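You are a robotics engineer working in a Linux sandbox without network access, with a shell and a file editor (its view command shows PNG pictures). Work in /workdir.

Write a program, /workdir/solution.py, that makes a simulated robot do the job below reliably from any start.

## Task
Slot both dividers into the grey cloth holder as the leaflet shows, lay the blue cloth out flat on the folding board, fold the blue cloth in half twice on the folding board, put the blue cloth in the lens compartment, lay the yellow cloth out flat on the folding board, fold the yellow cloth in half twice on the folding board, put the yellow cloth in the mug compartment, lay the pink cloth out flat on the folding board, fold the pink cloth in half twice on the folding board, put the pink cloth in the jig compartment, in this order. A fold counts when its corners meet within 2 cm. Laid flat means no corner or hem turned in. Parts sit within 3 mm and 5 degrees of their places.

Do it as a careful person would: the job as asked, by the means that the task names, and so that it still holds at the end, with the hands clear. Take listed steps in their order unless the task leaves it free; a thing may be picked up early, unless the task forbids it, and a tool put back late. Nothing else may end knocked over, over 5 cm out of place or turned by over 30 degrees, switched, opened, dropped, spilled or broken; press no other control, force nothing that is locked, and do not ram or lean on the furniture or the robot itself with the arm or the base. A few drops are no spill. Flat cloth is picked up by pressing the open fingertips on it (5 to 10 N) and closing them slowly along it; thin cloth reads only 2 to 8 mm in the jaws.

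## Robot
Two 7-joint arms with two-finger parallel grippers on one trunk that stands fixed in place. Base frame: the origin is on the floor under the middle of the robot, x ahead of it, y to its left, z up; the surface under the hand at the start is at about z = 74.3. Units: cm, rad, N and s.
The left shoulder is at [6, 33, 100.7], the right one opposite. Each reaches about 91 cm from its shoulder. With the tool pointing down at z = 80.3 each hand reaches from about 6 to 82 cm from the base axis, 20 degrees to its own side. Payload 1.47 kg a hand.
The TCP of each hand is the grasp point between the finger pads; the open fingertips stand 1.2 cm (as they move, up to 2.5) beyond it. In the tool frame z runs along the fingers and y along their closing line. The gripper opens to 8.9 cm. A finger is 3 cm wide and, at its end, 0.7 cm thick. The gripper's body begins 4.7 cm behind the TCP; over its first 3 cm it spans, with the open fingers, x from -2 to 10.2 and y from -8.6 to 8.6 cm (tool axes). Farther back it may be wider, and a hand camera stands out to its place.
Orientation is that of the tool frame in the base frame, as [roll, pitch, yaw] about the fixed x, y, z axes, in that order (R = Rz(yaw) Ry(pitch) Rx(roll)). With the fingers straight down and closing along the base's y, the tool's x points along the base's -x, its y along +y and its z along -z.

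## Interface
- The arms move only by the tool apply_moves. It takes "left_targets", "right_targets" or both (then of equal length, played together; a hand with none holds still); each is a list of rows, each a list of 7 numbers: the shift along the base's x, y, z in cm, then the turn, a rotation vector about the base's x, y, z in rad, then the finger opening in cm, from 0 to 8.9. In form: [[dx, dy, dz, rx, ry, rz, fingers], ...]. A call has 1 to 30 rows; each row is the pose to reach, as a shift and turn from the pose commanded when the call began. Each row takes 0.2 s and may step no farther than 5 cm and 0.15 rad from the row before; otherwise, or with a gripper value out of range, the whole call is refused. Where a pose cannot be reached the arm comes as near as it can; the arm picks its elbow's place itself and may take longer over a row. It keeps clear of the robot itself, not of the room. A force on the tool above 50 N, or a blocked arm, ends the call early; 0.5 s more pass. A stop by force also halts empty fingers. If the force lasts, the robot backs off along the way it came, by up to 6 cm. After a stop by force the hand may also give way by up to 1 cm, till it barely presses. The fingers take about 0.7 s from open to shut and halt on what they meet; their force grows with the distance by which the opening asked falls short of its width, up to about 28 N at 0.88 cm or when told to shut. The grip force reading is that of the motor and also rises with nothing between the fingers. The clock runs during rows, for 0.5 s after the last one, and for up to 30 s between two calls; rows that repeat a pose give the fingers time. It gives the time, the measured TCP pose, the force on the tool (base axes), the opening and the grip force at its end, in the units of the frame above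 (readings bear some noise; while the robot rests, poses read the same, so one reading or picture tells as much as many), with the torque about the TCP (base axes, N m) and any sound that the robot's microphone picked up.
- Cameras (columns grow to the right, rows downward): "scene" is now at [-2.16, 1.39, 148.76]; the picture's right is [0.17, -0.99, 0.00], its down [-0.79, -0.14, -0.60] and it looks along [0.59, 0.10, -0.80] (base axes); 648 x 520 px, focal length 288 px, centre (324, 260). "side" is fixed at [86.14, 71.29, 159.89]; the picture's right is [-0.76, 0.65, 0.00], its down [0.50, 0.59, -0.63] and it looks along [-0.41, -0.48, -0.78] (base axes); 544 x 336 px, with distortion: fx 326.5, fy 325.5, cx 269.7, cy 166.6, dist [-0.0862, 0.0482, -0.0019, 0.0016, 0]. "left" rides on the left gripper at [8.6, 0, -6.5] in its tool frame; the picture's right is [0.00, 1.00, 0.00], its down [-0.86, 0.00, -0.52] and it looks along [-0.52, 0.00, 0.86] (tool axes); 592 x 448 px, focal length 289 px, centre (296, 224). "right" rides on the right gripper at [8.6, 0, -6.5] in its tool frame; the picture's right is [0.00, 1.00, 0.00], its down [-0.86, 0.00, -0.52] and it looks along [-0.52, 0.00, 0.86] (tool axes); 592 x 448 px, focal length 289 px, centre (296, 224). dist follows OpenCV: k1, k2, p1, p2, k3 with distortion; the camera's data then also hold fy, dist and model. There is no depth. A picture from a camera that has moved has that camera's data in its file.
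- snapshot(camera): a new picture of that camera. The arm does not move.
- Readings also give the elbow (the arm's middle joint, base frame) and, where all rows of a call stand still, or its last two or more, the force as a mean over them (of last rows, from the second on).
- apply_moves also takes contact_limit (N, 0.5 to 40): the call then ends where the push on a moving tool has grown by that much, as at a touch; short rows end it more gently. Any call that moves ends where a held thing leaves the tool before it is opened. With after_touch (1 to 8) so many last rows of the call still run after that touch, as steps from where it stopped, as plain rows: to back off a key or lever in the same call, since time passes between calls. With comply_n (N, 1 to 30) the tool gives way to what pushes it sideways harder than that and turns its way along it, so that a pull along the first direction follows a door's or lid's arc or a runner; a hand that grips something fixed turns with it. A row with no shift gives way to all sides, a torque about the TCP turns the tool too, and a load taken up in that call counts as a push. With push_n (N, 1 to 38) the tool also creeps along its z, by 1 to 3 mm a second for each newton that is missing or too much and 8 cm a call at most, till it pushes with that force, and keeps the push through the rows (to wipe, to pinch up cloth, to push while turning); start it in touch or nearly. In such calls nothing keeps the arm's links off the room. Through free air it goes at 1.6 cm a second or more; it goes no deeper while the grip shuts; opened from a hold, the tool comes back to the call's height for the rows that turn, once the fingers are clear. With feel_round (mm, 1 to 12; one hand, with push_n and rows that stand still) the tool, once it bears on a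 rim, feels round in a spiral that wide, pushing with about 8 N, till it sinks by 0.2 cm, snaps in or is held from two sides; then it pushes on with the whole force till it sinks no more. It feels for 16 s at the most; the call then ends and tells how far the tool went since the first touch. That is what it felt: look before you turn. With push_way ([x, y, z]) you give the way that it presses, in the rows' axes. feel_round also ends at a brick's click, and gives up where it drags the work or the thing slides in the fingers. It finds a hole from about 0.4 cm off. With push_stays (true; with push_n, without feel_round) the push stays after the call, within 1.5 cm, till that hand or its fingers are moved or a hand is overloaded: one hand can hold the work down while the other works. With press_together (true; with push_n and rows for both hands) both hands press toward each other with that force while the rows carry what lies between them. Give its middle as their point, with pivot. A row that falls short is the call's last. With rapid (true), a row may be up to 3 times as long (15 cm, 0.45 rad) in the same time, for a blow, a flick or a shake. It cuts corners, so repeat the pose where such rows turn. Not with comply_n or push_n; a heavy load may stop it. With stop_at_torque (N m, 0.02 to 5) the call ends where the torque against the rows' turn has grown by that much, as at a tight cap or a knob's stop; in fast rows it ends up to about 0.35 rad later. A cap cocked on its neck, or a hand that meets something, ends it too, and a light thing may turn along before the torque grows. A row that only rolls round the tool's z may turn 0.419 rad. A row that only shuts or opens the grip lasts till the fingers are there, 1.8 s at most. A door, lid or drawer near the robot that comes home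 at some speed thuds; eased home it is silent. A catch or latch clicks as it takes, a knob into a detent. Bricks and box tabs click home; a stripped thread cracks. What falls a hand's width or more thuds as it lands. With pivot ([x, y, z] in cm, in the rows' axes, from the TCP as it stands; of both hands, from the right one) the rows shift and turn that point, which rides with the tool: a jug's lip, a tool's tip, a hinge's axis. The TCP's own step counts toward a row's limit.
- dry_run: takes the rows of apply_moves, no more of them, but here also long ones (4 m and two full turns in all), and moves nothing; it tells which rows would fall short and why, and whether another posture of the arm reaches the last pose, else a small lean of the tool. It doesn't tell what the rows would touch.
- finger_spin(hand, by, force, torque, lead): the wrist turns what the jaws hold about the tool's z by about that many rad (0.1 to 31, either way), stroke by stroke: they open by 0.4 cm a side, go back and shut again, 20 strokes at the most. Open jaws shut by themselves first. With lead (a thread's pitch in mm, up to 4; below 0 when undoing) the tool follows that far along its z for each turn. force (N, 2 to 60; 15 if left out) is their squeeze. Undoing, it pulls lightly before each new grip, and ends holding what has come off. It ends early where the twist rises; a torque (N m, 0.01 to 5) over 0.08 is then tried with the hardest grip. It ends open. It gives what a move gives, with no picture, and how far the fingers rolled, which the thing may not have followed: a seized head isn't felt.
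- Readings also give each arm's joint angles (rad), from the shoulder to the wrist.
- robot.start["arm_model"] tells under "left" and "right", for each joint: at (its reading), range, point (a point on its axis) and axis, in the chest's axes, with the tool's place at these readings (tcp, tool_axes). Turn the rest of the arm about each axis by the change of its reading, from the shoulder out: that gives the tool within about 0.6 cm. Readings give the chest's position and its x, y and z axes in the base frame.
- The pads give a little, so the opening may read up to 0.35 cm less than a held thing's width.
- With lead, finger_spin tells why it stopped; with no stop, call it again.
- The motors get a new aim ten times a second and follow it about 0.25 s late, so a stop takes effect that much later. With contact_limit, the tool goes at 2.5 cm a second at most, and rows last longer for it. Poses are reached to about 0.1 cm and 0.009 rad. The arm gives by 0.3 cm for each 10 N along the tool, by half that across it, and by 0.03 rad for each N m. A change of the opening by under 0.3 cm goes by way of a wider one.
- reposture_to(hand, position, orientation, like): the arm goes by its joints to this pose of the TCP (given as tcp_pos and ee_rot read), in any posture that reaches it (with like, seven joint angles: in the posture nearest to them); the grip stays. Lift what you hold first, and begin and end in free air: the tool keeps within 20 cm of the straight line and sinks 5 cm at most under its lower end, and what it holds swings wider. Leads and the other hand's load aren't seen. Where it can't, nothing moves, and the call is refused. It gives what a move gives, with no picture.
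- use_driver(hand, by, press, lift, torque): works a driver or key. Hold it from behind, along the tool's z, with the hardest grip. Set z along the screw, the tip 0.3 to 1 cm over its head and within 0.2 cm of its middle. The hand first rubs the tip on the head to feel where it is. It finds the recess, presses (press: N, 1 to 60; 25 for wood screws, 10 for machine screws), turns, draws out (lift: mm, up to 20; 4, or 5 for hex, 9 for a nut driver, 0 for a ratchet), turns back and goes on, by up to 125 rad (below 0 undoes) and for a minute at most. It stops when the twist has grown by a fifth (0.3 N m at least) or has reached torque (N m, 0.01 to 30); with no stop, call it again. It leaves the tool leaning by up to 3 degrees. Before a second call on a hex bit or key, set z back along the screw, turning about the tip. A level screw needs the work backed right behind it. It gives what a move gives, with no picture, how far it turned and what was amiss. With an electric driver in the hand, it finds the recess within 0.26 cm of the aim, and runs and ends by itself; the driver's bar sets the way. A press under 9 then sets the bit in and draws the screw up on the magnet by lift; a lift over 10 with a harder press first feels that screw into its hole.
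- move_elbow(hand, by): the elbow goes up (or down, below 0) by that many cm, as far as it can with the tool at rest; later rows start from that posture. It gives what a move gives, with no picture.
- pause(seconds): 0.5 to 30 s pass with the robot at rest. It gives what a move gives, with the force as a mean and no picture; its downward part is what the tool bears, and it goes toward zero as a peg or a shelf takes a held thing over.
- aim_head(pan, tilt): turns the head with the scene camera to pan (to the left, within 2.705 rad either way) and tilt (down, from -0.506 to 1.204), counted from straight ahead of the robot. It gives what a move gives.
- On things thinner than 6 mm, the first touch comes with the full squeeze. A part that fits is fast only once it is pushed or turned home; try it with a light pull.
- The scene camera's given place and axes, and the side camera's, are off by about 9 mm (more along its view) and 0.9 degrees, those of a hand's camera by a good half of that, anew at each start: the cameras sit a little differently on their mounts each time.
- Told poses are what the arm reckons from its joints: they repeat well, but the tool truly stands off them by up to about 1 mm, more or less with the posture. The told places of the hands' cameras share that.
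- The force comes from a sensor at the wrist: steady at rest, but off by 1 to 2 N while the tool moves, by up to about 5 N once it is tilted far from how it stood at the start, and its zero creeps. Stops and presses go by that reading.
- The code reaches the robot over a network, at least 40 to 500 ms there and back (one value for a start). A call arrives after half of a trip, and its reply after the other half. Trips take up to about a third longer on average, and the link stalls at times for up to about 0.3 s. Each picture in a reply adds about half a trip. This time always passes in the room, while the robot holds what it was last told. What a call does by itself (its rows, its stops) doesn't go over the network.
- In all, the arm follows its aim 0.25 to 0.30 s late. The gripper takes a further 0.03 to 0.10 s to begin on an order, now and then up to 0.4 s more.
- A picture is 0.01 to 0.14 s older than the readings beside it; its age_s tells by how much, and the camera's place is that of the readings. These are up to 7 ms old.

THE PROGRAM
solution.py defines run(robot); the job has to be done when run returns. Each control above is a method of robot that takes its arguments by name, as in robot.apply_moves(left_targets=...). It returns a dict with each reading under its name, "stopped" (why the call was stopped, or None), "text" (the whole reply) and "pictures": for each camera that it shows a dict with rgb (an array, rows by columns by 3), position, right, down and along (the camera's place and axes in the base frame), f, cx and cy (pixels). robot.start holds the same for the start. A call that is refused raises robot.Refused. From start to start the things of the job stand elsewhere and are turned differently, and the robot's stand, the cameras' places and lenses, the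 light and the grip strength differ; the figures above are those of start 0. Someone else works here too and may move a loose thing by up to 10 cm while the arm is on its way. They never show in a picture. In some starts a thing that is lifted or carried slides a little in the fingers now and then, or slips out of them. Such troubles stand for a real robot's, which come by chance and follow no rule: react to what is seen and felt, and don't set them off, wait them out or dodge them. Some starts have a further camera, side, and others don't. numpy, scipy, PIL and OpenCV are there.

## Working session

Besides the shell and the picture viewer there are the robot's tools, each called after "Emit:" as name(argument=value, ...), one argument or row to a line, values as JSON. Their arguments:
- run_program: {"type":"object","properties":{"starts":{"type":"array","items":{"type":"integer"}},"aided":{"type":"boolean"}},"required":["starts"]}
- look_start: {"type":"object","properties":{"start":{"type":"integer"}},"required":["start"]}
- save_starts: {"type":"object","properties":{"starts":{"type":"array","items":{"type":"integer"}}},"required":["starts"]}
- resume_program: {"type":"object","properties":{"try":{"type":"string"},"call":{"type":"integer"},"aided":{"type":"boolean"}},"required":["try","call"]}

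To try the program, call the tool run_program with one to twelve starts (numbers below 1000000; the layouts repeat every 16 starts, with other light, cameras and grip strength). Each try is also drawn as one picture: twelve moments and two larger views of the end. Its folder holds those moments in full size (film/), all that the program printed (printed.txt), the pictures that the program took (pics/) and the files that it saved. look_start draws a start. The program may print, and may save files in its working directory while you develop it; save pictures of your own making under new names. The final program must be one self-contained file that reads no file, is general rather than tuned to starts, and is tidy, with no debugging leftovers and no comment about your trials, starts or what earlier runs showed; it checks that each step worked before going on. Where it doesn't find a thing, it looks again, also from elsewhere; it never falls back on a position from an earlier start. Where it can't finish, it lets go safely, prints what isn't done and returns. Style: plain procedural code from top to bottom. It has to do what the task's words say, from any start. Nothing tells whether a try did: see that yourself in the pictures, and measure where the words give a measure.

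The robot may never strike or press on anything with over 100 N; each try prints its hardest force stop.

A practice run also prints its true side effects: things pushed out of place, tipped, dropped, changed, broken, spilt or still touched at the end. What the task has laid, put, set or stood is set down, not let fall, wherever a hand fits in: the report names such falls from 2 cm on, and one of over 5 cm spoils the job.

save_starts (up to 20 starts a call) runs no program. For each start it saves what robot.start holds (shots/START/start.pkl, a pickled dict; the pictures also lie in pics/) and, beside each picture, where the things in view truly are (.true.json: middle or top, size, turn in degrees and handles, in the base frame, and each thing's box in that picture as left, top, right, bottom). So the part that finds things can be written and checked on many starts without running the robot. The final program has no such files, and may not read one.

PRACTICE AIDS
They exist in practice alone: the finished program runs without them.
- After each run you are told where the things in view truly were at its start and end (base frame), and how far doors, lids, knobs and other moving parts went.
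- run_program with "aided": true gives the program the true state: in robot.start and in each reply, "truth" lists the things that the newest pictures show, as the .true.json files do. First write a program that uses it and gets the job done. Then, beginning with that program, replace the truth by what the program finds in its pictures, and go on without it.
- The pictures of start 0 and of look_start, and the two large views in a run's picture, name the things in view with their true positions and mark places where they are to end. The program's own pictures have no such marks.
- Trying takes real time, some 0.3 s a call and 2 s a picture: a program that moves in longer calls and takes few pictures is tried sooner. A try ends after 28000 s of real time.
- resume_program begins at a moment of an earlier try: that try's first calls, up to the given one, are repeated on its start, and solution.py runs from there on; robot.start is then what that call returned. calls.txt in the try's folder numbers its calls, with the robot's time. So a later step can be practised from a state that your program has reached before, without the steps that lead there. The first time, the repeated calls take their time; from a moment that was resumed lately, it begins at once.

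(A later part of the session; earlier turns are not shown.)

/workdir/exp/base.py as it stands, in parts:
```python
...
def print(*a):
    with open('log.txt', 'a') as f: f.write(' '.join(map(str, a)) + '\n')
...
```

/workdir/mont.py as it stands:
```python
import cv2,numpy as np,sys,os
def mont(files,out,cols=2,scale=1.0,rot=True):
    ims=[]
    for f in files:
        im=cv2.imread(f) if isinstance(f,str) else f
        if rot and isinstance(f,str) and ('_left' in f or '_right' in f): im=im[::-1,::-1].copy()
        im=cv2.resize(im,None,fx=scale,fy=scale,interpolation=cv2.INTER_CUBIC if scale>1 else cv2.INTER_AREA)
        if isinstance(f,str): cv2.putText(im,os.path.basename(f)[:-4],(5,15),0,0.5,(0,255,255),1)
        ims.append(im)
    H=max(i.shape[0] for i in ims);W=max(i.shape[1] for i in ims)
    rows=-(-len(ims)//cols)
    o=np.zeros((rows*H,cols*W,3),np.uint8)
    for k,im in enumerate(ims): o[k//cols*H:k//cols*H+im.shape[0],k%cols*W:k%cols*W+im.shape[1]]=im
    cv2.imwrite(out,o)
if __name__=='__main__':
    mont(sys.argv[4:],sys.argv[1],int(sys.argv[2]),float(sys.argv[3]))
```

```bash
cd /workdir; ls runs; grep -v RES $(find runs/006* -name log.txt) | cut -c1-260; cat $(find runs/00[6-9]* runs/01* -name log.txt) | grep RES | sort -k2,2 -k3,3n -k5,5n | cut -c5-; python3 mont.py view/a.png 4 0.6 $(ls runs/00[6-8]*/pics/*.png | grep -v /000_)
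```

```text
002_start0
003_start0
004_start4
005_start4
006_start20
006_start36
006_start4
006_start52
006_start68
006_start84
runs/006_start20/log.txt:[start] t=6.1 real=2.1 | l [49.96, 34.97, 95.03, -0.0, -0.0, -0.0] F=[-0.3, -0.1, -0.1] o=4.99 g=0.0 | r [40.01, -45.07, 99.98, 1.57, -0.0, 0.0] F=[0.0, 0.0, -0.2] o=8.89 g=0.1 
runs/006_start20/log.txt:[above] t=8.2 real=1.1 | l [69.05, 35.54, 75.86, -0.0, -0.0, 0.0] F=[-0.3, 0.5, -0.2] o=4.99 g=0.0 
runs/006_start20/log.txt:[down] t=10.1 real=1.3 | l [69.12, 35.6, 73.96, 0.0, 0.0, 0.01] F=[0.1, -0.1, 1.2] o=4.99 g=0.6 ["stopped in row 5 (left hand): the force on the tool changed by as much as was asked; the commanded pose now lies on the row's line, as fa
runs/006_start20/log.txt:[close] t=18.5 real=9.2 | l [69.37, 35.63, 74.41, 0.0, 0.01, 0.01] F=[0.7, 0.1, 8.7] o=0.27 g=27.4 
runs/006_start20/log.txt:[lift] t=25.3 real=11.4 | l [45.34, -16.34, 105.67, 0.0, 0.0, 0.0] F=[0.2, -0.2, -0.2] o=0.2 g=28.0 
runs/006_start20/log.txt:[lift] t=26.2 real=1.9 | l [45.17, -17.61, 105.86, 0.0, 0.01, 0.0] F=[0.3, 0.0, -0.1] o=0.2 g=27.8 ['left hand out of reach, approached as far as the arm can: row 1 (row 1: the arm is stretched; short by 1.4 cm and 0.0 rad)']
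runs/006_start20/log.txt:   TRUTH pink cloth {'centre': [45.6, -18.2, 96.0], 'top_z': 107.3, 'own_corners': [[50.1, -24.2, 83.1], [47.4, -12.8, 98.2], [46.2, -14.6, 98.0], [40.7, -22.5, 83.0]], 'lies_open': 0.19}
runs/006_start20/log.txt:   TRUTH pink cloth {'centre': [45.5, -17.9, 95.9], 'top_z': 107.2, 'own_corners': [[49.1, -23.6, 82.8], [48.4, -12.2, 98.4], [45.7, -14.4, 97.8], [40.8, -21.6, 82.7]], 'lies_open': 0.19}
runs/006_start20/log.txt:[lay] t=31.0 real=8.1 | l [44.99, 4.05, 74.96, 0.0, 0.01, 0.0] F=[0.2, -0.3, 1.3] o=0.2 g=28.0 
runs/006_start20/log.txt:   TRUTH pink cloth {'centre': [46.6, -4.5, 75.2], 'top_z': 78.4, 'own_corners': [[52.9, -18.4, 76.8], [46.3, 1.0, 74.4], [45.3, 4.4, 74.4], [41.0, -17.4, 74.7]], 'lies_open': 0.49}
runs/006_start20/log.txt:[open] t=32.4 real=1.8 | l [44.96, 4.02, 74.97, 0.0, 0.0, 0.0] F=[0.1, 0.0, 0.0] o=1.99 g=0.0 
runs/006_start20/log.txt:[up] t=34.5 real=2.0 | l [49.96, -6.54, 96.99, 0.0, 0.01, -0.0] F=[0.1, -0.1, 0.3] o=8.89 g=0.1 
runs/006_start20/log.txt:   TRUTH pink cloth {'centre': [46.6, -4.6, 75.2], 'top_z': 78.1, 'own_corners': [[53.5, -18.5, 76.1], [46.3, 0.8, 74.4], [45.4, 5.1, 74.4], [41.0, -17.5, 74.7]], 'lies_open': 0.51}
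runs/006_start36/log.txt:[start] t=6.0 real=2.2 | l [49.98, 34.96, 94.99, -0.01, -0.0, 0.0] F=[0.1, -0.3, 0.0] o=5.0 g=0.1 | r [39.94, -44.98, 100.02, 1.57, 0.0, 0.0] F=[-0.1, 0.2, 0.5] o=8.87 g=0.1 
runs/006_start36/log.txt:[above] t=8.9 real=1.2 | l [69.07, 35.56, 76.11, 0.0, -0.0, 0.0] F=[-0.2, 0.1, -0.3] o=5.0 g=0.0 
runs/006_start36/log.txt:[down] t=11.0 real=1.3 | l [69.08, 35.58, 74.0, 0.0, -0.0, 0.0] F=[0.3, -0.3, 1.1] o=5.0 g=0.5 ["stopped in row 6 (left hand): the force on the tool changed by as much as was asked; the commanded pose now lies on the row's line, as far
runs/006_start36/log.txt:[close] t=14.3 real=4.1 | l [69.24, 35.72, 74.18, 0.01, 0.01, 0.01] F=[0.1, 1.1, 6.6] o=0.24 g=28.0 
runs/006_start36/log.txt:[lift] t=21.3 real=10.4 | l [45.47, -16.4, 105.75, 0.0, 0.0, -0.0] F=[-0.1, 0.1, -0.5] o=0.24 g=27.7 
runs/006_start36/log.txt:[lift] t=22.4 real=1.9 | l [45.14, -17.54, 105.79, 0.0, 0.0, -0.0] F=[0.2, -0.2, -0.3] o=0.24 g=28.5 ['left hand out of reach, approached as far as the arm can: row 1 (row 1: the arm is stretched; short by 1.5 cm and 0.0 rad)']
runs/006_start36/log.txt:   TRUTH pink cloth {'centre': [45.2, -17.6, 94.9], 'top_z': 107.0, 'own_corners': [[52.6, -22.4, 81.6], [44.6, -14.4, 98.5], [44.2, -11.5, 99.8], [39.3, -20.8, 81.3]], 'lies_open': 0.18}
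runs/006_start36/log.txt:   TRUTH pink cloth {'centre': [45.4, -17.5, 94.9], 'top_z': 107.1, 'own_corners': [[53.0, -20.8, 81.5], [44.5, -14.5, 98.5], [45.0, -11.7, 100.0], [39.4, -20.3, 81.3]], 'lies_open': 0.17}
runs/006_start36/log.txt:[lay] t=28.4 real=9.3 | l [45.0, 3.94, 75.05, 0.0, 0.01, -0.0] F=[0.2, 0.3, 1.1] o=0.24 g=28.4 
runs/006_start36/log.txt:   TRUTH pink cloth {'centre': [44.5, -5.5, 75.3], 'top_z': 78.2, 'own_corners': [[51.7, -19.1, 74.4], [44.5, 2.8, 74.4], [45.2, 2.0, 74.4], [38.0, -18.6, 74.7]], 'lies_open': 0.53}
runs/006_start36/log.txt:[open] t=29.9 real=1.9 | l [45.07, 3.95, 75.03, 0.0, 0.01, -0.0] F=[0.0, -0.1, 0.1] o=2.04 g=0.1 
runs/006_start36/log.txt:[up] t=32.8 real=1.5 | l [49.97, -6.37, 96.95, -0.0, -0.0, 0.0] F=[-0.2, -0.1, -0.2] o=8.87 g=0.0 
runs/006_start36/log.txt:   TRUTH pink cloth {'centre': [44.4, -5.6, 75.3], 'top_z': 78.3, 'own_corners': [[51.7, -19.1, 74.4], [44.5, 2.8, 74.6], [45.2, 2.3, 74.4], [38.1, -18.8, 74.7]], 'lies_open': 0.54}
runs/006_start4/log.txt:[start] t=5.5 real=2.3 | l [50.01, 34.96, 94.99, 0.01, -0.0, -0.0] F=[-0.2, -0.1, 0.3] o=4.96 g=0.1 | r [40.0, -45.01, 99.95, 1.57, 0.0, 0.01] F=[0.1, 0.1, 0.0] o=8.88 g=0.1 
runs/006_start4/log.txt:[above] t=7.5 real=1.0 | l [69.04, 35.6, 76.06, -0.01, -0.0, 0.0] F=[0.2, 0.2, 0.2] o=4.96 g=0.2 
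runs/006_start4/log.txt:[down] t=9.4 real=1.5 | l [68.99, 35.63, 74.09, -0.01, 0.0, 0.0] F=[0.0, -0.1, 1.1] o=4.96 g=0.1 ["stopped in row 6 (left hand): the force on the tool changed by as much as was asked; the commanded pose now lies on the row's line, as fa
runs/006_start4/log.txt:[close] t=13.7 real=7.1 | l [69.21, 35.72, 74.25, -0.0, 0.01, 0.0] F=[0.9, 1.5, 6.6] o=0.24 g=14.8 
runs/006_start4/log.txt:[lift] t=20.4 real=11.8 | l [45.41, -16.42, 105.78, -0.01, 0.01, 0.0] F=[0.2, 0.0, -0.3] o=0.24 g=15.9 
runs/006_start4/log.txt:[lift] t=21.5 real=2.2 | l [45.19, -17.6, 105.91, -0.0, 0.01, -0.0] F=[-0.1, 0.1, 0.3] o=0.24 g=16.1 ['left hand out of reach, approached as far as the arm can: row 1 (row 1: the arm is stretched; short by 1.4 cm and 0.0 rad)']
runs/006_start4/log.txt:   TRUTH pink cloth {'centre': [45.2, -17.3, 94.9], 'top_z': 107.1, 'own_corners': [[50.0, -23.1, 81.4], [44.9, -13.8, 98.4], [46.1, -13.0, 99.5], [39.7, -18.9, 81.2]], 'lies_open': 0.16}
runs/006_start4/log.txt:   TRUTH pink cloth {'centre': [45.2, -17.1, 94.9], 'top_z': 107.1, 'own_corners': [[50.2, -22.3, 81.3], [45.1, -13.8, 98.3], [46.3, -13.0, 99.6], [39.6, -18.1, 81.2]], 'lies_open': 0.16}
runs/006_start4/log.txt:[lay] t=26.3 real=7.9 | l [44.98, 4.08, 74.95, -0.0, 0.0, -0.0] F=[0.1, 0.4, 1.2] o=0.24 g=15.0 
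runs/006_start4/log.txt:   TRUTH pink cloth {'centre': [45.9, -5.6, 75.3], 'top_z': 77.9, 'own_corners': [[56.4, -18.6, 74.4], [43.7, 1.7, 74.4], [42.2, 3.2, 74.4], [41.0, -18.7, 74.7]], 'lies_open': 0.56}
runs/006_start4/log.txt:[open] t=32.3 real=6.2 | l [44.96, 4.02, 75.01, -0.0, 0.0, -0.0] F=[0.1, -0.2, 0.0] o=2.0 g=0.1 
runs/006_start4/log.txt:[up] t=34.4 real=1.7 | l [49.99, -6.59, 96.96, 0.0, 0.01, -0.0] F=[0.2, -0.3, -0.1] o=8.88 g=0.0 
runs/006_start4/log.txt:   TRUTH pink cloth {'centre': [45.9, -5.7, 75.3], 'top_z': 77.8, 'own_corners': [[56.4, -18.6, 74.4], [43.6, 1.6, 74.4], [42.1, 3.3, 74.4], [41.0, -18.7, 74.7]], 'lies_open': 0.57}
runs/006_start52/log.txt:[start] t=5.5 real=2.1 | l [49.99, 34.99, 94.99, 0.0, -0.0, 0.0] F=[-0.1, -0.3, 0.2] o=4.95 g=0.0 | r [39.98, -45.05, 100.03, 1.57, -0.0, -0.0] F=[0.0, 0.0, -0.2] o=8.89 g=0.0 
runs/006_start52/log.txt:[above] t=8.6 real=1.6 | l [69.19, 35.54, 76.1, -0.0, 0.0, 0.0] F=[0.1, -0.2, 0.0] o=4.95 g=0.1 
runs/006_start52/log.txt:[down] t=10.7 real=1.5 | l [69.2, 35.48, 74.08, -0.0, 0.0, 0.0] F=[-0.1, -0.1, 0.9] o=4.95 g=0.1 ["stopped in row 6 (left hand): the force on the tool changed by as much as was asked; the commanded pose now lies on the row's line, as f
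runs/006_start52/log.txt:[close] t=14.2 real=4.7 | l [69.3, 35.66, 74.26, -0.0, 0.01, 0.01] F=[-0.9, 1.6, 7.1] o=0.23 g=28.3 
runs/006_start52/log.txt:[lift] t=21.8 real=10.3 | l [45.39, -16.35, 105.78, -0.0, 0.01, 0.0] F=[0.1, -0.1, 0.0] o=0.23 g=28.0 
runs/006_start52/log.txt:[lift] t=22.9 real=1.8 | l [45.25, -17.54, 105.92, -0.01, 0.01, -0.0] F=[-0.1, -0.1, 0.3] o=0.23 g=27.9 ['left hand out of reach, approached as far as the arm can: row 1 (row 1: the arm is stretched; short by 1.5 cm and 0.0 rad)']
runs/006_start52/log.txt:   TRUTH pink cloth {'centre': [45.4, -18.1, 94.7], 'top_z': 106.9, 'own_corners': [[48.2, -23.3, 81.4], [47.7, -13.6, 97.5], [46.7, -13.0, 98.8], [40.2, -22.3, 81.4]], 'lies_open': 0.18}
runs/006_start52/log.txt:   TRUTH pink cloth {'centre': [45.1, -17.6, 94.7], 'top_z': 106.9, 'own_corners': [[46.9, -21.7, 81.1], [47.7, -13.4, 97.6], [45.3, -13.0, 98.4], [40.5, -20.0, 81.0]], 'lies_open': 0.17}
runs/006_start52/log.txt:[lay] t=29.0 real=9.1 | l [44.95, 3.94, 74.91, -0.0, 0.01, 0.0] F=[0.1, 0.3, 1.3] o=0.23 g=27.4 
runs/006_start52/log.txt:   TRUTH pink cloth {'centre': [45.9, -5.9, 75.4], 'top_z': 78.3, 'own_corners': [[48.6, -20.3, 75.7], [47.6, -2.5, 74.4], [42.4, 3.7, 74.4], [41.2, -18.8, 74.8]], 'lies_open': 0.48}
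runs/006_start52/log.txt:[open] t=35.2 real=6.7 | l [44.93, 3.93, 74.88, -0.0, 0.01, 0.0] F=[0.1, -0.1, 0.1] o=2.03 g=0.0 
runs/006_start52/log.txt:[up] t=38.2 real=2.2 | l [49.99, -6.38, 96.98, -0.0, -0.0, 0.0] F=[0.2, -0.3, -0.1] o=8.89 g=0.0 
runs/006_start52/log.txt:   TRUTH pink cloth {'centre': [45.8, -6.0, 75.4], 'top_z': 78.3, 'own_corners': [[48.6, -20.3, 75.5], [47.6, -2.5, 74.4], [42.5, 3.7, 74.4], [41.2, -18.8, 74.8]], 'lies_open': 0.49}
runs/006_start68/log.txt:[start] t=5.6 real=2.1 | l [50.03, 34.94, 94.98, 0.0, -0.0, -0.0] F=[0.2, 0.0, 0.0] o=4.96 g=0.0 | r [39.96, -44.99, 99.94, 1.57, -0.0, -0.0] F=[0.3, 0.0, 0.3] o=8.88 g=0.2 
runs/006_start68/log.txt:[above] t=8.8 real=1.3 | l [69.12, 35.64, 76.09, -0.0, 0.01, 0.0] F=[0.3, 0.3, 0.0] o=4.96 g=0.1 
runs/006_start68/log.txt:[down] t=11.1 real=1.4 | l [69.12, 35.6, 74.04, -0.0, 0.01, 0.0] F=[0.2, 0.6, 0.6] o=4.96 g=0.5 ["stopped in row 6 (left hand): the force on the tool changed by as much as was asked; the commanded pose now lies on the row's line, as fa
runs/006_start68/log.txt:[close] t=13.8 real=3.9 | l [69.25, 35.78, 74.21, 0.0, 0.01, 0.0] F=[-0.2, 1.7, 6.8] o=0.23 g=27.5 
runs/006_start68/log.txt:[lift] t=21.9 real=11.3 | l [45.35, -16.43, 105.73, -0.0, 0.01, 0.0] F=[0.2, 0.2, 0.0] o=0.23 g=27.2 
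runs/006_start68/log.txt:[lift] t=23.1 real=1.9 | l [45.18, -17.53, 105.94, -0.0, 0.01, 0.0] F=[-0.3, 0.2, 0.1] o=0.23 g=27.3 ['left hand out of reach, approached as far as the arm can: row 1 (row 1: the arm is stretched; short by 1.5 cm and 0.0 rad)']
runs/006_start68/log.txt:   TRUTH pink cloth {'centre': [45.4, -18.0, 95.0], 'top_z': 107.2, 'own_corners': [[53.2, -23.1, 82.0], [44.5, -14.8, 98.6], [46.3, -11.7, 100.3], [38.4, -21.5, 81.7]], 'lies_open': 0.2}
runs/006_start68/log.txt:   TRUTH pink cloth {'centre': [45.3, -17.3, 94.9], 'top_z': 107.1, 'own_corners': [[51.7, -21.4, 81.4], [44.8, -14.4, 98.5], [46.3, -12.1, 99.9], [39.7, -19.3, 81.2]], 'lies_open': 0.17}
runs/006_start68/log.txt:[lay] t=28.7 real=9.2 | l [44.94, 4.08, 74.93, -0.0, 0.01, 0.0] F=[0.1, 0.2, 0.5] o=0.23 g=27.6 
runs/006_start68/log.txt:   TRUTH pink cloth {'centre': [44.2, -5.3, 75.2], 'top_z': 78.4, 'own_corners': [[50.8, -19.3, 74.4], [49.7, 6.0, 74.4], [45.9, 2.6, 74.4], [36.4, -18.1, 74.8]], 'lies_open': 0.57}
runs/006_start68/log.txt:[open] t=30.5 real=2.4 | l [45.01, 4.04, 74.87, -0.0, 0.01, 0.0] F=[0.1, 0.1, 0.5] o=2.04 g=0.1 
runs/006_start68/log.txt:[up] t=33.0 real=1.9 | l [49.98, -6.53, 97.04, 0.0, 0.0, -0.0] F=[0.2, 0.4, 0.4] o=8.88 g=0.1 
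runs/006_start68/log.txt:   TRUTH pink cloth {'centre': [44.1, -5.3, 75.2], 'top_z': 78.4, 'own_corners': [[50.8, -19.3, 74.4], [49.7, 6.0, 74.4], [45.9, 2.5, 74.4], [36.4, -18.1, 74.8]], 'lies_open': 0.58}
runs/006_start84/log.txt:[start] t=6.0 real=2.2 | l [49.97, 35.01, 94.99, 0.0, -0.0, 0.0] F=[0.0, 0.2, 0.1] o=5.06 g=0.1 | r [39.97, -45.0, 100.0, 1.57, -0.0, -0.0] F=[0.3, -0.2, 0.2] o=8.9 g=0.0 
runs/006_start84/log.txt:[above] t=8.7 real=1.2 | l [69.05, 35.48, 76.1, -0.0, 0.0, -0.0] F=[0.0, 0.0, -0.1] o=5.06 g=0.0 
runs/006_start84/log.txt:[down] t=10.6 real=1.3 | l [69.12, 35.48, 74.04, -0.0, 0.0, -0.0] F=[0.1, 0.2, 1.2] o=5.06 g=0.2 ["stopped in row 6 (left hand): the force on the tool changed by as much as was asked; the commanded pose now lies on the row's line, as f
runs/006_start84/log.txt:[close] t=13.8 real=4.0 | l [69.3, 35.62, 74.21, -0.0, 0.01, 0.0] F=[-0.6, 1.6, 6.6] o=0.26 g=28.2 
runs/006_start84/log.txt:[lift] t=21.1 real=11.0 | l [45.41, -16.36, 105.86, -0.01, 0.0, -0.0] F=[0.4, 0.0, 0.1] o=0.26 g=27.9 
runs/006_start84/log.txt:[lift] t=22.1 real=2.0 | l [45.19, -17.6, 105.84, -0.0, 0.01, 0.0] F=[0.3, 0.2, -0.1] o=0.26 g=27.7 ['left hand out of reach, approached as far as the arm can: row 1 (row 1: the arm is stretched; short by 1.4 cm and 0.0 rad)']
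runs/006_start84/log.txt:   TRUTH pink cloth {'centre': [45.3, -18.2, 94.8], 'top_z': 106.9, 'own_corners': [[50.0, -25.3, 81.9], [45.0, -14.1, 98.2], [45.7, -12.1, 99.5], [39.7, -22.0, 81.4]], 'lies_open': 0.2}
runs/006_start84/log.txt:   TRUTH pink cloth {'centre': [45.3, -17.9, 94.8], 'top_z': 106.9, 'own_corners': [[49.7, -24.5, 81.7], [44.8, -14.2, 98.2], [45.9, -12.4, 99.4], [39.9, -21.4, 81.3]], 'lies_open': 0.19}
runs/006_start84/log.txt:[lay] t=26.9 real=8.1 | l [44.94, 4.04, 75.0, -0.0, 0.0, -0.0] F=[0.3, -0.2, 1.5] o=0.26 g=27.9 
runs/006_start84/log.txt:   TRUTH pink cloth {'centre': [46.0, -5.5, 75.2], 'top_z': 78.4, 'own_corners': [[54.5, -19.0, 74.6], [45.3, 0.2, 74.4], [43.3, 4.0, 74.4], [40.4, -18.1, 74.9]], 'lies_open': 0.57}
runs/006_start84/log.txt:[open] t=32.9 real=5.9 | l [44.94, 4.03, 75.02, -0.0, 0.0, -0.0] F=[0.2, 0.1, 0.3] o=1.95 g=0.0 
runs/006_start84/log.txt:[up] t=34.9 real=1.7 | l [50.05, -6.53, 96.92, -0.0, -0.0, 0.0] F=[-0.1, -0.5, -0.2] o=8.9 g=0.0 
runs/006_start84/log.txt:   TRUTH pink cloth {'centre': [46.0, -5.6, 75.2], 'top_z': 78.2, 'own_corners': [[54.5, -19.0, 74.4], [45.2, 0.0, 74.4], [43.3, 4.4, 74.4], [40.4, -18.1, 74.9]], 'lies_open': 0.58}
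across 2.0 3 2.0 z0 74.71 o 0.0 g 22.6 held False [-0.9  2.  -4.1] 0.53 t 148.6
across 2.0 3 2.1 z0 74.54 o 0.27 g 2.6 held True [ 1.1 -1.3  0.9] 0.57 t 172.5
across 2.0 3 2.6 z0 74.53 o 0.0 g 22.7 held False [-2.  -2.5 -3.9] 0.58 t 197.0
across 2.0 3 2.6 z0 74.67 o 0.0 g 15.5 held False [-0.6  2.5 -4. ] 0.54 t 139.9
across 2.0 7 3.2 z0 74.63 o 0.26 g 8.3 held False [-0.7  3.1 -3.9] 0.52 t 157.4
across 2.0 7 3.3 z0 74.64 o 0.15 g 27.8 held False [ 0.2  3.5 -3.6] 0.52 t 111.7
across 2.0 3 3.5 z0 74.59 o 0.0 g 23.0 held False [-1.4 -3.3 -3.6] 0.37 t 224.6
across 2.0 3 3.6 z0 74.6 o 0.0 g 22.4 held False [-3.5 -2.4 -3.6] 0.52 t 123.2
across 2.0 3 3.7 z0 74.57 o 0.0 g 22.4 held False [ 1.   3.6 -4. ] 0.5 t 115.8
across 2.0 7 3.8 z0 74.81 o 0.17 g 28.1 held False [ 2.1  3.1 -3.9] 0.5 t 93.4
across 2.0 7 3.9 z0 74.55 o 0.0 g 12.2 held True [-3.  -3.8 -3.6] 0.51 t 210.1
across 2.0 7 3.9 z0 74.57 o 0.0 g 22.7 held True [ 1.6  4.1 -2.8] 0.57 t 225.7
across 3.0 3 2.6 z0 74.57 o 0.2 g 27.7 held False [-1.4  2.6 -4. ] 0.47 t 87.0
across 3.0 3 3.0 z0 74.85 o 0.17 g 27.9 held False [ 1.6  2.3 -4.4] 0.47 t 60.0
across 3.0 7 3.9 z0 74.57 o 0.17 g 27.6 held True [ 1.6  4.1 -3.1] 0.54 t 277.1
across 4.0 3 2.5 z0 74.44 o 0.12 g 24.2 held True [-1.2 -2.3 -0.4] 0.46 t 171.6
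across 4.0 7 2.9 z0 74.45 o 0.23 g 28.2 held True [-1.4 -2.2  1. ] 0.5 t 135.3
across 4.0 7 3.2 z0 74.49 o 0.19 g 27.9 held False [-1.9  3.4 -3.6] 0.52 t 43.5
across 5.0 3 2.1 z0 74.71 o 0.2 g 18.6 held False [ 0.3  2.8 -4.1] 0.45 t 73.6
across 5.0 7 2.7 z0 74.39 o 0.35 g 26.3 held False [-2.8  2.8 -3.8] 0.36 t 122.6
across 5.0 7 3.0 z0 74.39 o 0.23 g 25.1 held False [ 2.4  2.7 -3.8] 0.49 t 45.6
across 5.0 7 3.0 z0 74.44 o 0.23 g 27.7 held False [ 2.   2.8 -3.8] 0.51 t 189.8
across 5.0 3 3.4 z0 74.39 o 0.76 g 20.8 held True [-1.  -2.2  1.8] 0.5 t 131.0
across 5.0 7 3.6 z0 74.39 o 0.32 g 28.2 held False [-1.8  3.6 -3.7] 0.43 t 200.2
along 2.0 3 1.2 z0 74.73 o 0.08 g 27.5 held False [ 0.2  0.3 -4. ] 0.47 t 141.4
along 2.0 3 1.4 z0 74.57 o 0.2 g 27.9 held True [-0.7 -0.3 -0.8] 0.58 t 152.4
along 2.0 7 1.6 z0 74.71 o 0.2 g 14.3 held False [ 0.1  1.9 -3.8] 0.54 t 140.1
along 2.0 7 3.1 z0 74.55 o 0.2 g 12.8 held True [-1.4 -1.3 -1.5] 0.41 t 147.0
along 2.0 7 3.6 z0 74.67 o 0.2 g 21.8 held False [ 1.2  3.5 -3.8] 0.39 t 177.1
along 3.0 3 1.1 z0 74.76 o 0.2 g 28.0 held False [-0.7  0.1 -4.1] 0.46 t 102.5
along 3.0 7 1.9 z0 74.74 o 0.19 g 3.2 held False [ 0.1  1.6 -3.9] 0.51 t 109.2
along 3.0 3 2.6 z0 74.72 o 0.08 g 27.9 held False [ 0.3  1.8 -4.1] 0.47 t 47.2
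along 3.0 7 3.0 z0 74.52 o 0.26 g 4.4 held False [-0.9  3.8 -3.6] 0.55 t 70.1
along 3.0 3 3.5 z0 74.56 o 0.23 g 28.0 held True [-1.2 -1.2 -1.6] 0.5 t 80.0
along 3.0 3 3.5 z0 74.81 o 0.16 g 27.6 held False [-1.3  3.6 -4.3] 0.45 t 158.6
along 3.0 3 4.0 z0 74.54 o 0.2 g 27.7 held False [ 0.1  4.3 -4. ] 0.52 t 46.2
along 4.0 7 1.6 z0 74.63 o 0.32 g 28.0 held True [-0.   0.1 -0.3] 0.55 t 262.6
along 4.0 3 2.0 z0 74.39 o 0.2 g 27.4 held True [1.  0.8 0.8] 0.55 t 219.2
along 4.0 7 2.1 z0 74.4 o 0.23 g 22.5 held True [-0.1 -0.1 -0.4] 0.48 t 184.1
along 4.0 7 2.3 z0 74.48 o 0.64 g 22.2 held True [-0.4 -0.5 -0.8] 0.53 t 168.8
along 4.0 7 2.5 z0 74.52 o 0.32 g 11.0 held False [-0.   1.1 -3.8] 0.45 t 79.3
along 4.0 7 2.9 z0 74.46 o 0.23 g 28.0 held True [-1.2 -1.1 -2.7] 0.56 t 154.0
along 4.0 3 3.0 z0 74.42 o 0.24 g 22.7 held True [-0.3 -0.6 -0.9] 0.53 t 184.3
along 4.0 3 3.7 z0 74.42 o 0.24 g 27.9 held False [ 0.1  3.  -3.9] 0.5 t 208.6
along 4.0 7 3.7 z0 74.57 o 0.2 g 27.9 held False [ 0.9  3.5 -3.6] 0.48 t 154.7
along 4.0 3 3.8 z0 74.52 o 0.2 g 23.2 held False [-0.5  2.2 -4. ] 0.53 t 41.5
along 4.0 7 4.0 z0 74.57 o 0.27 g 28.1 held False [-0.1  3.6 -3.8] 0.44 t 78.1
along 5.0 3 1.4 z0 74.34 o 0.2 g 27.9 held False [-0.  -0.3 -4. ] 0.48 t 46.7
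along 5.0 7 2.0 z0 74.56 o 0.23 g 24.0 held False [-0.3  0.4 -3.6] 0.43 t 59.0
along 5.0 3 2.1 z0 74.52 o 0.32 g 24.7 held True [ 0.1  0.  -0.6] 0.53 t 206.6
along 5.0 7 2.4 z0 74.38 o 0.19 g 27.6 held True [-0.1  0.2 -1. ] 0.51 t 56.9
along 5.0 3 3.1 z0 74.46 o 0.36 g 22.2 held False [-0.4  1.7 -4.1] 0.44 t 149.0
along 5.0 3 3.6 z0 74.39 o 0.35 g 28.0 held False [-1.4  0.7 -4. ] 0.46 t 239.8
along 5.0 3 3.6 z0 74.4 o 0.27 g 28.0 held False [ 0.5  1.8 -4. ] 0.39 t 166.1
along 5.0 7 3.6 z0 74.47 o 0.31 g 23.2 held True [ 1.5  2.3 -3.6] 0.34 t 200.5
along 5.0 3 3.7 z0 74.3 o 0.24 g 27.4 held True [-0.4 -0.6 -1.1] 0.52 t 89.4
edge 2.0 7 1.1 z0 74.65 o 0.2 g 19.4 held False [-1.2  1.  -3.7] 0.43 t 71.7
edge 2.0 7 1.2 z0 74.63 o 0.24 g 23.0 held False [-0.2  1.8 -3.9] 0.5 t 169.6
edge 2.0 3 2.1 z0 74.55 o 0.0 g 18.7 held False [-1.5 -1.9 -3.7] 0.5 t 120.4
edge 2.0 7 2.2 z0 74.58 o 0.2 g 22.5 held False [-0.1  1.9 -3.8] 0.55 t 57.5
edge 2.0 3 2.4 z0 74.62 o 0.23 g 27.8 held False [-1.6 -2.5 -4.2] 0.52 t 260.6
edge 3.0 7 1.4 z0 74.64 o 0.0 g 23.1 held False [-0.7  1.2 -3.7] 0.48 t 129.9
edge 3.0 7 1.4 z0 74.75 o 0.28 g 23.2 held False [-0.9  0.8 -3.9] 0.49 t 90.6
edge 3.0 7 1.7 z0 74.51 o 0.28 g 3.3 held True [-0.1 -1.4 -1.1] 0.56 t 217.9
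edge 3.0 3 2.0 z0 74.68 o 0.13 g 3.0 held False [-0.6  1.8 -4.1] 0.52 t 123.0
edge 3.0 7 2.6 z0 74.58 o 0.28 g 4.0 held True [-0.3 -2.2 -2.1] 0.54 t 199.6
edge 3.0 3 2.8 z0 74.79 o 0.16 g 27.7 held False [ 2.1  2.5 -4.2] 0.41 t 189.1
edge 3.0 7 2.8 z0 74.48 o 0.27 g 27.9 held True [ 1.1  2.9 -3.6] 0.56 t 182.8
edge 3.0 7 3.1 z0 74.5 o 0.23 g 27.9 held True [ 1.  -0.5 -2.4] 0.47 t 226.7
edge 3.0 3 3.3 z0 74.48 o 0.24 g 22.6 held False [ 0.4  3.4 -3.9] 0.51 t 81.1
edge 3.0 3 3.4 z0 74.49 o 0.24 g 22.6 held False [ 0.6  3.5 -3.9] 0.55 t 67.0
edge 3.0 3 3.4 z0 74.56 o 0.23 g 27.9 held True [-1.  -1.  -2.6] 0.56 t 243.3
edge 4.0 3 1.5 z0 74.65 o 0.29 g 28.1 held False [-1.2  0.5 -4.3] 0.46 t 184.9
edge 4.0 3 1.9 z0 74.55 o 0.27 g 27.8 held True [-1.1  1.4 -0.2] 0.56 t 166.7
edge 4.0 3 2.5 z0 74.55 o 0.8 g 10.9 held False [-0.2  1.6 -4.1] 0.49 t 61.4
edge 4.0 3 3.2 z0 74.48 o 0.32 g 27.9 held False [ 1.1  2.9 -4.1] 0.47 t 99.7
edge 4.0 3 3.4 z0 74.56 o 0.27 g 10.6 held False [ 0.3  2.8 -4.1] 0.44 t 106.6
edge 5.0 3 1.4 z0 74.54 o 0.29 g 24.7 held False [-1.5  0.4 -4.3] 0.46 t 94.0
edge 5.0 7 1.5 z0 74.56 o 0.2 g 15.0 held False [-0.8  1.1 -3.8] 0.46 t 89.9
edge 5.0 7 1.7 z0 74.38 o 0.27 g 18.6 held False [-1.2  0.9 -3.8] 0.44 t 62.0
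edge 5.0 3 2.3 z0 74.39 o 0.24 g 23.1 held True [-0.2 -1.3 -1.1] 0.49 t 160.4
edge 5.0 7 2.9 z0 74.32 o 0.27 g 25.2 held True [-1.3 -1.  -1.9] 0.53 t 122.6
edge 5.0 7 3.2 z0 74.44 o 0.24 g 22.7 held False [ 0.4  3.5 -3.7] 0.45 t 104.8
edge 5.0 3 3.4 z0 74.54 o 0.58 g 18.4 held True [ 0.3 -1.7 -3.2] 0.47 t 210.3find: ‘runs/01*’: No such file or directory
```

View /workdir/view/a.png

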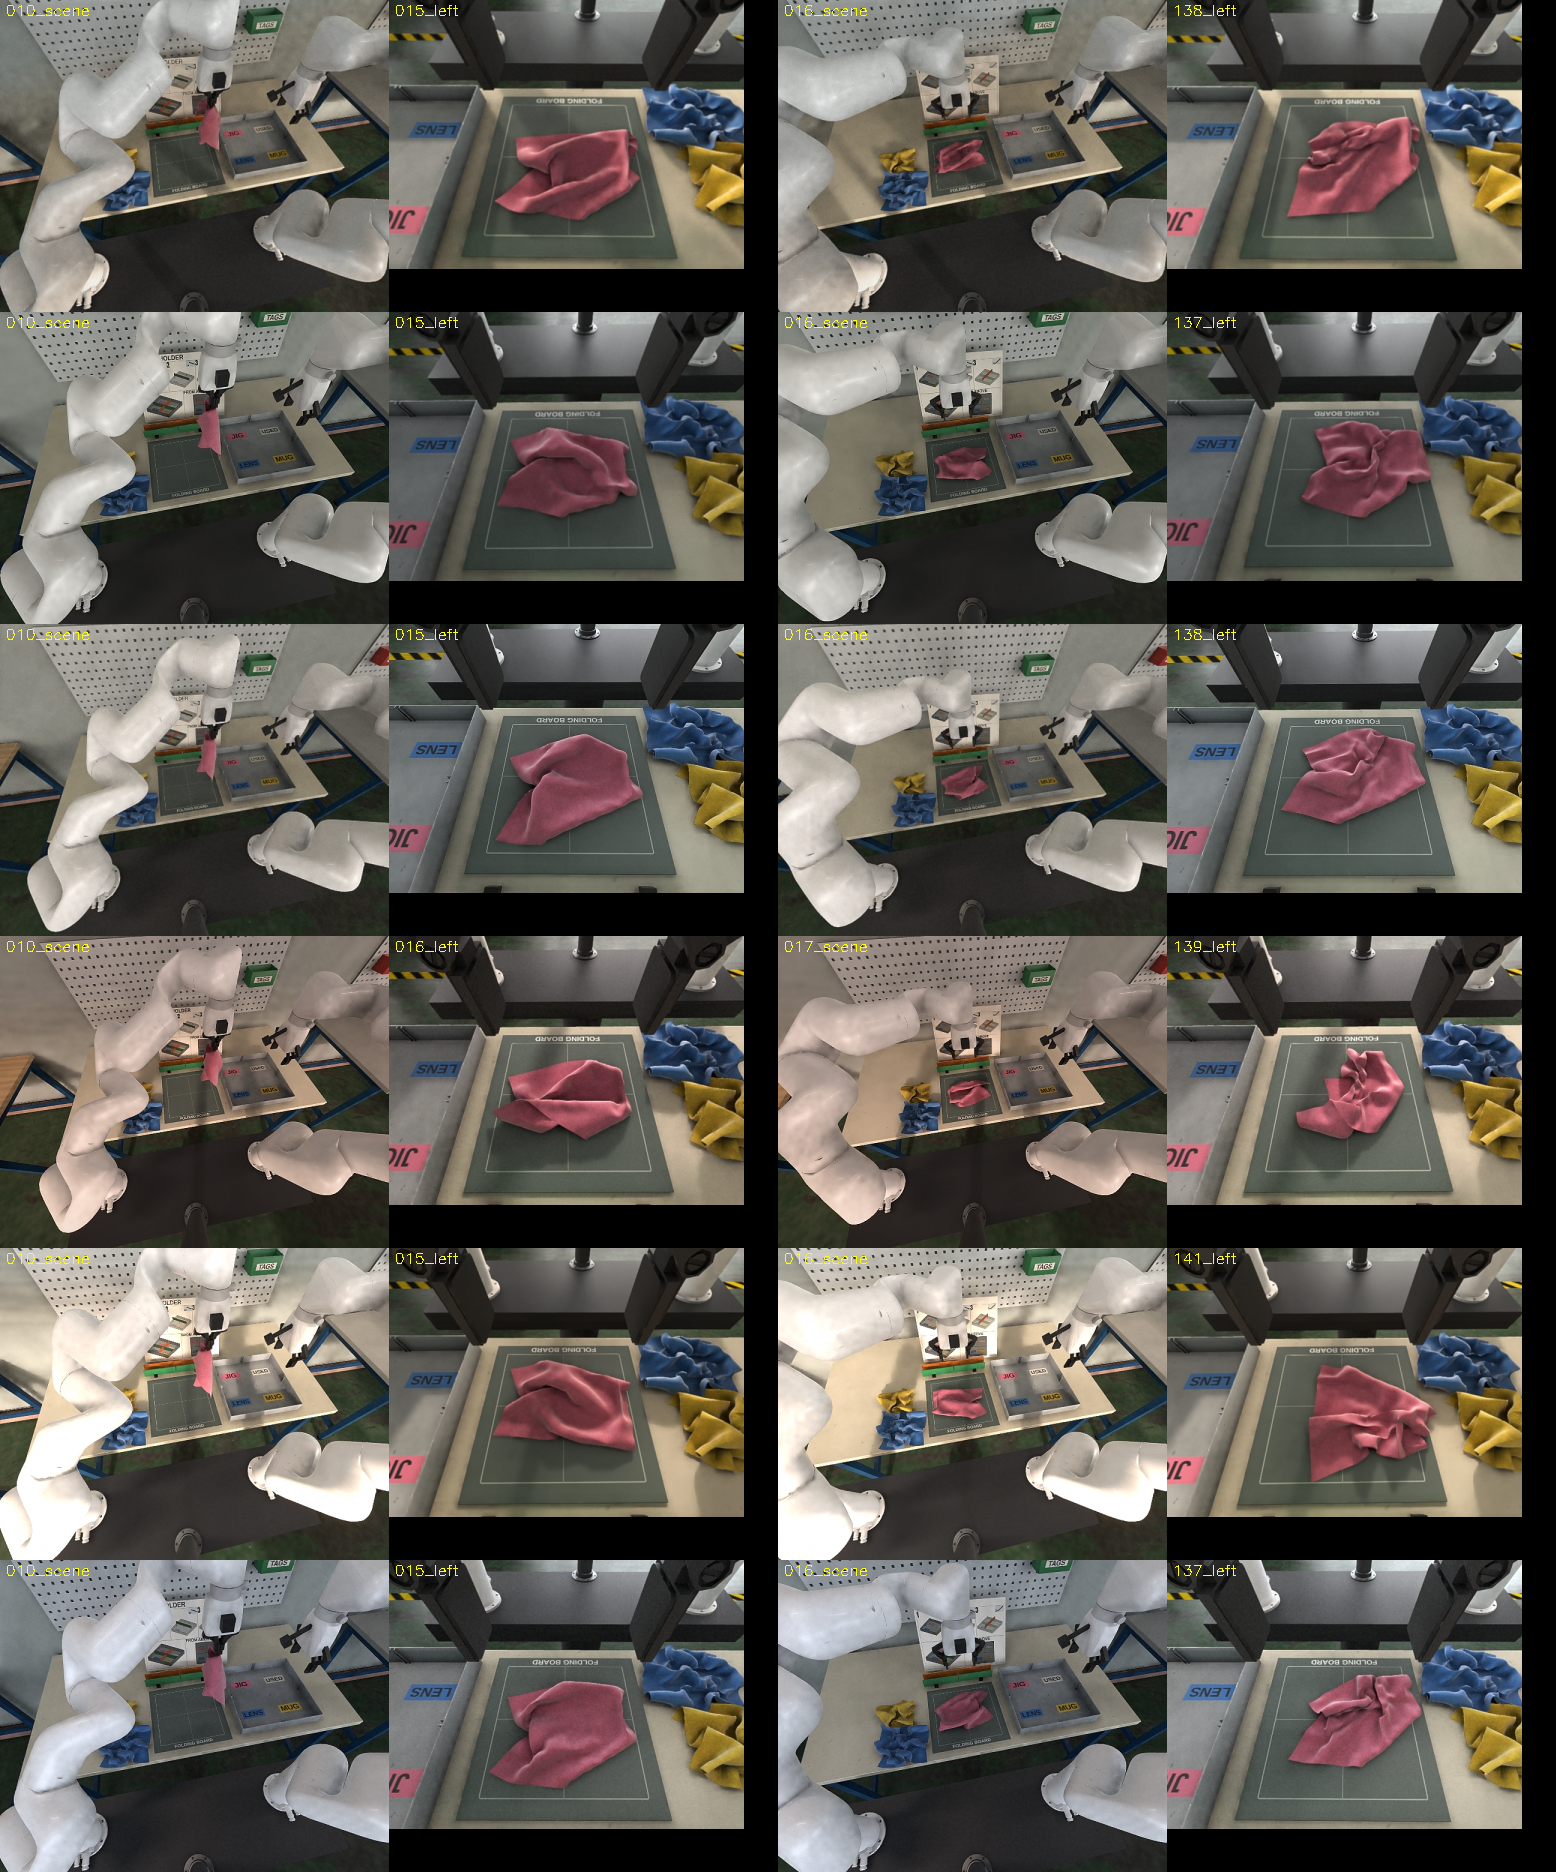

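```bash
cd /workdir
cat > colstat.py <<'E'
import pickle,json,glob,numpy as np,cv2
def proj(p,X):
    d=np.asarray(X,float)-p['position']; z=d@p['along']
    return np.stack([p['cx']+p['f']*(d@p['right'])/z,p['cy']+p['f']*(d@p['down'])/z],-1)
from collections import defaultdict
D=defaultdict(list)
for f in glob.glob('shots/*/start.pkl'):
    s=pickle.load(open(f,'rb')); T={t['name']:t for t in json.load(open(f[:-9]+'pics/000_scene.true.json'))['things']}
    b=np.array(T['folding board']['top'])
    pts={'board':b+[6,6,0],'table':b+[-18.3,0,-.3],'holder':b+[2.5,-30,0],'blue':b+[-9,32,1.5],'yellow':b+[6,27,1.5],'pink':b+[18,30,1],'green':b+[18.8,6,2.5],'llens':b+[-6.1,-24.2,.1],'lmug':b+[-6.1,-41.4,.1],'ljig':b+[11.1,-24.6,.1]}
    if 'orange divider' in T: pts['orange']=np.array(T['orange divider']['centre'])+[-.2,6,1.2]
    for c in ('scene','left','right'):
        p=s['pictures'][c]
        for k,X in pts.items():
            u,v=proj(p,X).round().astype(int)
            if 3<u<p['rgb'].shape[1]-3 and 3<v<(290 if c!='scene' else 500):
                rgb=np.median(p['rgb'][v-1:v+2,u-1:u+2].reshape(-1,3),0)
                h=cv2.cvtColor(np.float32(rgb/255)[None,None],cv2.COLOR_RGB2HSV)[0,0]
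                if k in('pink','ljig') and h[0]<60:h[0]+=360
                D[k,c!='scene'].append(h)
np.set_printoptions(precision=2,suppress=True,linewidth=200)
for k in sorted(D):
    a=np.array(D[k]); q=np.percentile(a,[2,10,50,90,98],axis=0).T
    print(k,len(a),'H',q[0].round(),'S',q[1],'V',q[2])
E
```

```text
(no output)
```

Emit:
save_starts(
  starts=[16,17,18,19,20,21,22,23,24,25,26,27,28,29,30,31,52,68,34,45],
)

```text
shots/16: start.pkl, pics/000_scene.true.json, pics/000_right.true.json, pics/000_left.true.json, pics/000_side.true.json
shots/17: start.pkl, pics/000_scene.true.json, pics/000_right.true.json, pics/000_left.true.json, pics/000_side.true.json
shots/18: start.pkl, pics/000_scene.true.json, pics/000_right.true.json, pics/000_left.true.json, pics/000_side.true.json
shots/19: start.pkl, pics/000_scene.true.json, pics/000_right.true.json, pics/000_left.true.json, pics/000_side.true.json
shots/20: start.pkl, pics/000_scene.true.json, pics/000_right.true.json, pics/000_left.true.json, pics/000_side.true.json
shots/21: start.pkl, pics/000_scene.true.json, pics/000_right.true.json, pics/000_left.true.json, pics/000_side.true.json
shots/22: start.pkl, pics/000_scene.true.json, pics/000_right.true.json, pics/000_left.true.json, pics/000_side.true.json
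shots/23: start.pkl, pics/000_scene.true.json, pics/000_right.true.json, pics/000_left.true.json, pics/000_side.true.json
shots/24: start.pkl, pics/000_scene.true.json, pics/000_right.true.json, pics/000_left.true.json, pics/000_side.true.json
shots/25: start.pkl, pics/000_scene.true.json, pics/000_right.true.json, pics/000_left.true.json, pics/000_side.true.json
shots/26: start.pkl, pics/000_scene.true.json, pics/000_right.true.json, pics/000_left.true.json, pics/000_side.true.json
shots/27: start.pkl, pics/000_scene.true.json, pics/000_right.true.json, pics/000_left.true.json, pics/000_side.true.json
shots/28: start.pkl, pics/000_scene.true.json, pics/000_right.true.json, pics/000_left.true.json, pics/000_side.true.json
shots/29: start.pkl, pics/000_scene.true.json, pics/000_right.true.json, pics/000_left.true.json, pics/000_side.true.json
shots/30: start.pkl, pics/000_scene.true.json, pics/000_right.true.json, pics/000_left.true.json, pics/000_side.true.json
shots/31: start.pkl, pics/000_scene.true.json, pics/000_right.true.json, pics/000_left.true.json, pics/000_side.true.json
shots/52: start.pkl, pics/000_scene.true.json, pics/000_right.true.json, pics/000_left.true.json, pics/000_side.true.json
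shots/68: start.pkl, pics/000_scene.true.json, pics/000_right.true.json, pics/000_left.true.json, pics/000_side.true.json
shots/34: start.pkl, pics/000_scene.true.json, pics/000_right.true.json, pics/000_left.true.json, pics/000_side.true.json
shots/45: start.pkl, pics/000_scene.true.json, pics/000_right.true.json, pics/000_left.true.json, pics/000_side.true.json
```

Emit:
save_starts(
  starts=[32,33,35,36,37,38,39,40,41,42,43,44,46,47,48,49,50,61,77,93],
)

```text
shots/32: start.pkl, pics/000_scene.true.json, pics/000_right.true.json, pics/000_left.true.json, pics/000_side.true.json
shots/33: start.pkl, pics/000_scene.true.json, pics/000_right.true.json, pics/000_left.true.json, pics/000_side.true.json
shots/35: start.pkl, pics/000_scene.true.json, pics/000_right.true.json, pics/000_left.true.json, pics/000_side.true.json
shots/36: start.pkl, pics/000_scene.true.json, pics/000_right.true.json, pics/000_left.true.json, pics/000_side.true.json
shots/37: start.pkl, pics/000_scene.true.json, pics/000_right.true.json, pics/000_left.true.json, pics/000_side.true.json
shots/38: start.pkl, pics/000_scene.true.json, pics/000_right.true.json, pics/000_left.true.json, pics/000_side.true.json
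shots/39: start.pkl, pics/000_scene.true.json, pics/000_right.true.json, pics/000_left.true.json, pics/000_side.true.json
shots/40: start.pkl, pics/000_scene.true.json, pics/000_right.true.json, pics/000_left.true.json, pics/000_side.true.json
shots/41: start.pkl, pics/000_scene.true.json, pics/000_right.true.json, pics/000_left.true.json, pics/000_side.true.json
shots/42: start.pkl, pics/000_scene.true.json, pics/000_right.true.json, pics/000_left.true.json, pics/000_side.true.json
shots/43: start.pkl, pics/000_scene.true.json, pics/000_right.true.json, pics/000_left.true.json, pics/000_side.true.json
shots/44: start.pkl, pics/000_scene.true.json, pics/000_right.true.json, pics/000_left.true.json, pics/000_side.true.json
shots/46: start.pkl, pics/000_scene.true.json, pics/000_right.true.json, pics/000_left.true.json, pics/000_side.true.json
shots/47: start.pkl, pics/000_scene.true.json, pics/000_right.true.json, pics/000_left.true.json, pics/000_side.true.json
shots/48: start.pkl, pics/000_scene.true.json, pics/000_right.true.json, pics/000_left.true.json, pics/000_side.true.json
shots/49: start.pkl, pics/000_scene.true.json, pics/000_right.true.json, pics/000_left.true.json, pics/000_side.true.json
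shots/50: start.pkl, pics/000_scene.true.json, pics/000_right.true.json, pics/000_left.true.json, pics/000_side.true.json
shots/61: start.pkl, pics/000_scene.true.json, pics/000_right.true.json, pics/000_left.true.json, pics/000_side.true.json
shots/77: start.pkl, pics/000_scene.true.json, pics/000_right.true.json, pics/000_left.true.json, pics/000_side.true.json
shots/93: start.pkl, pics/000_scene.true.json, pics/000_right.true.json, pics/000_left.true.json, pics/000_side.true.json
```

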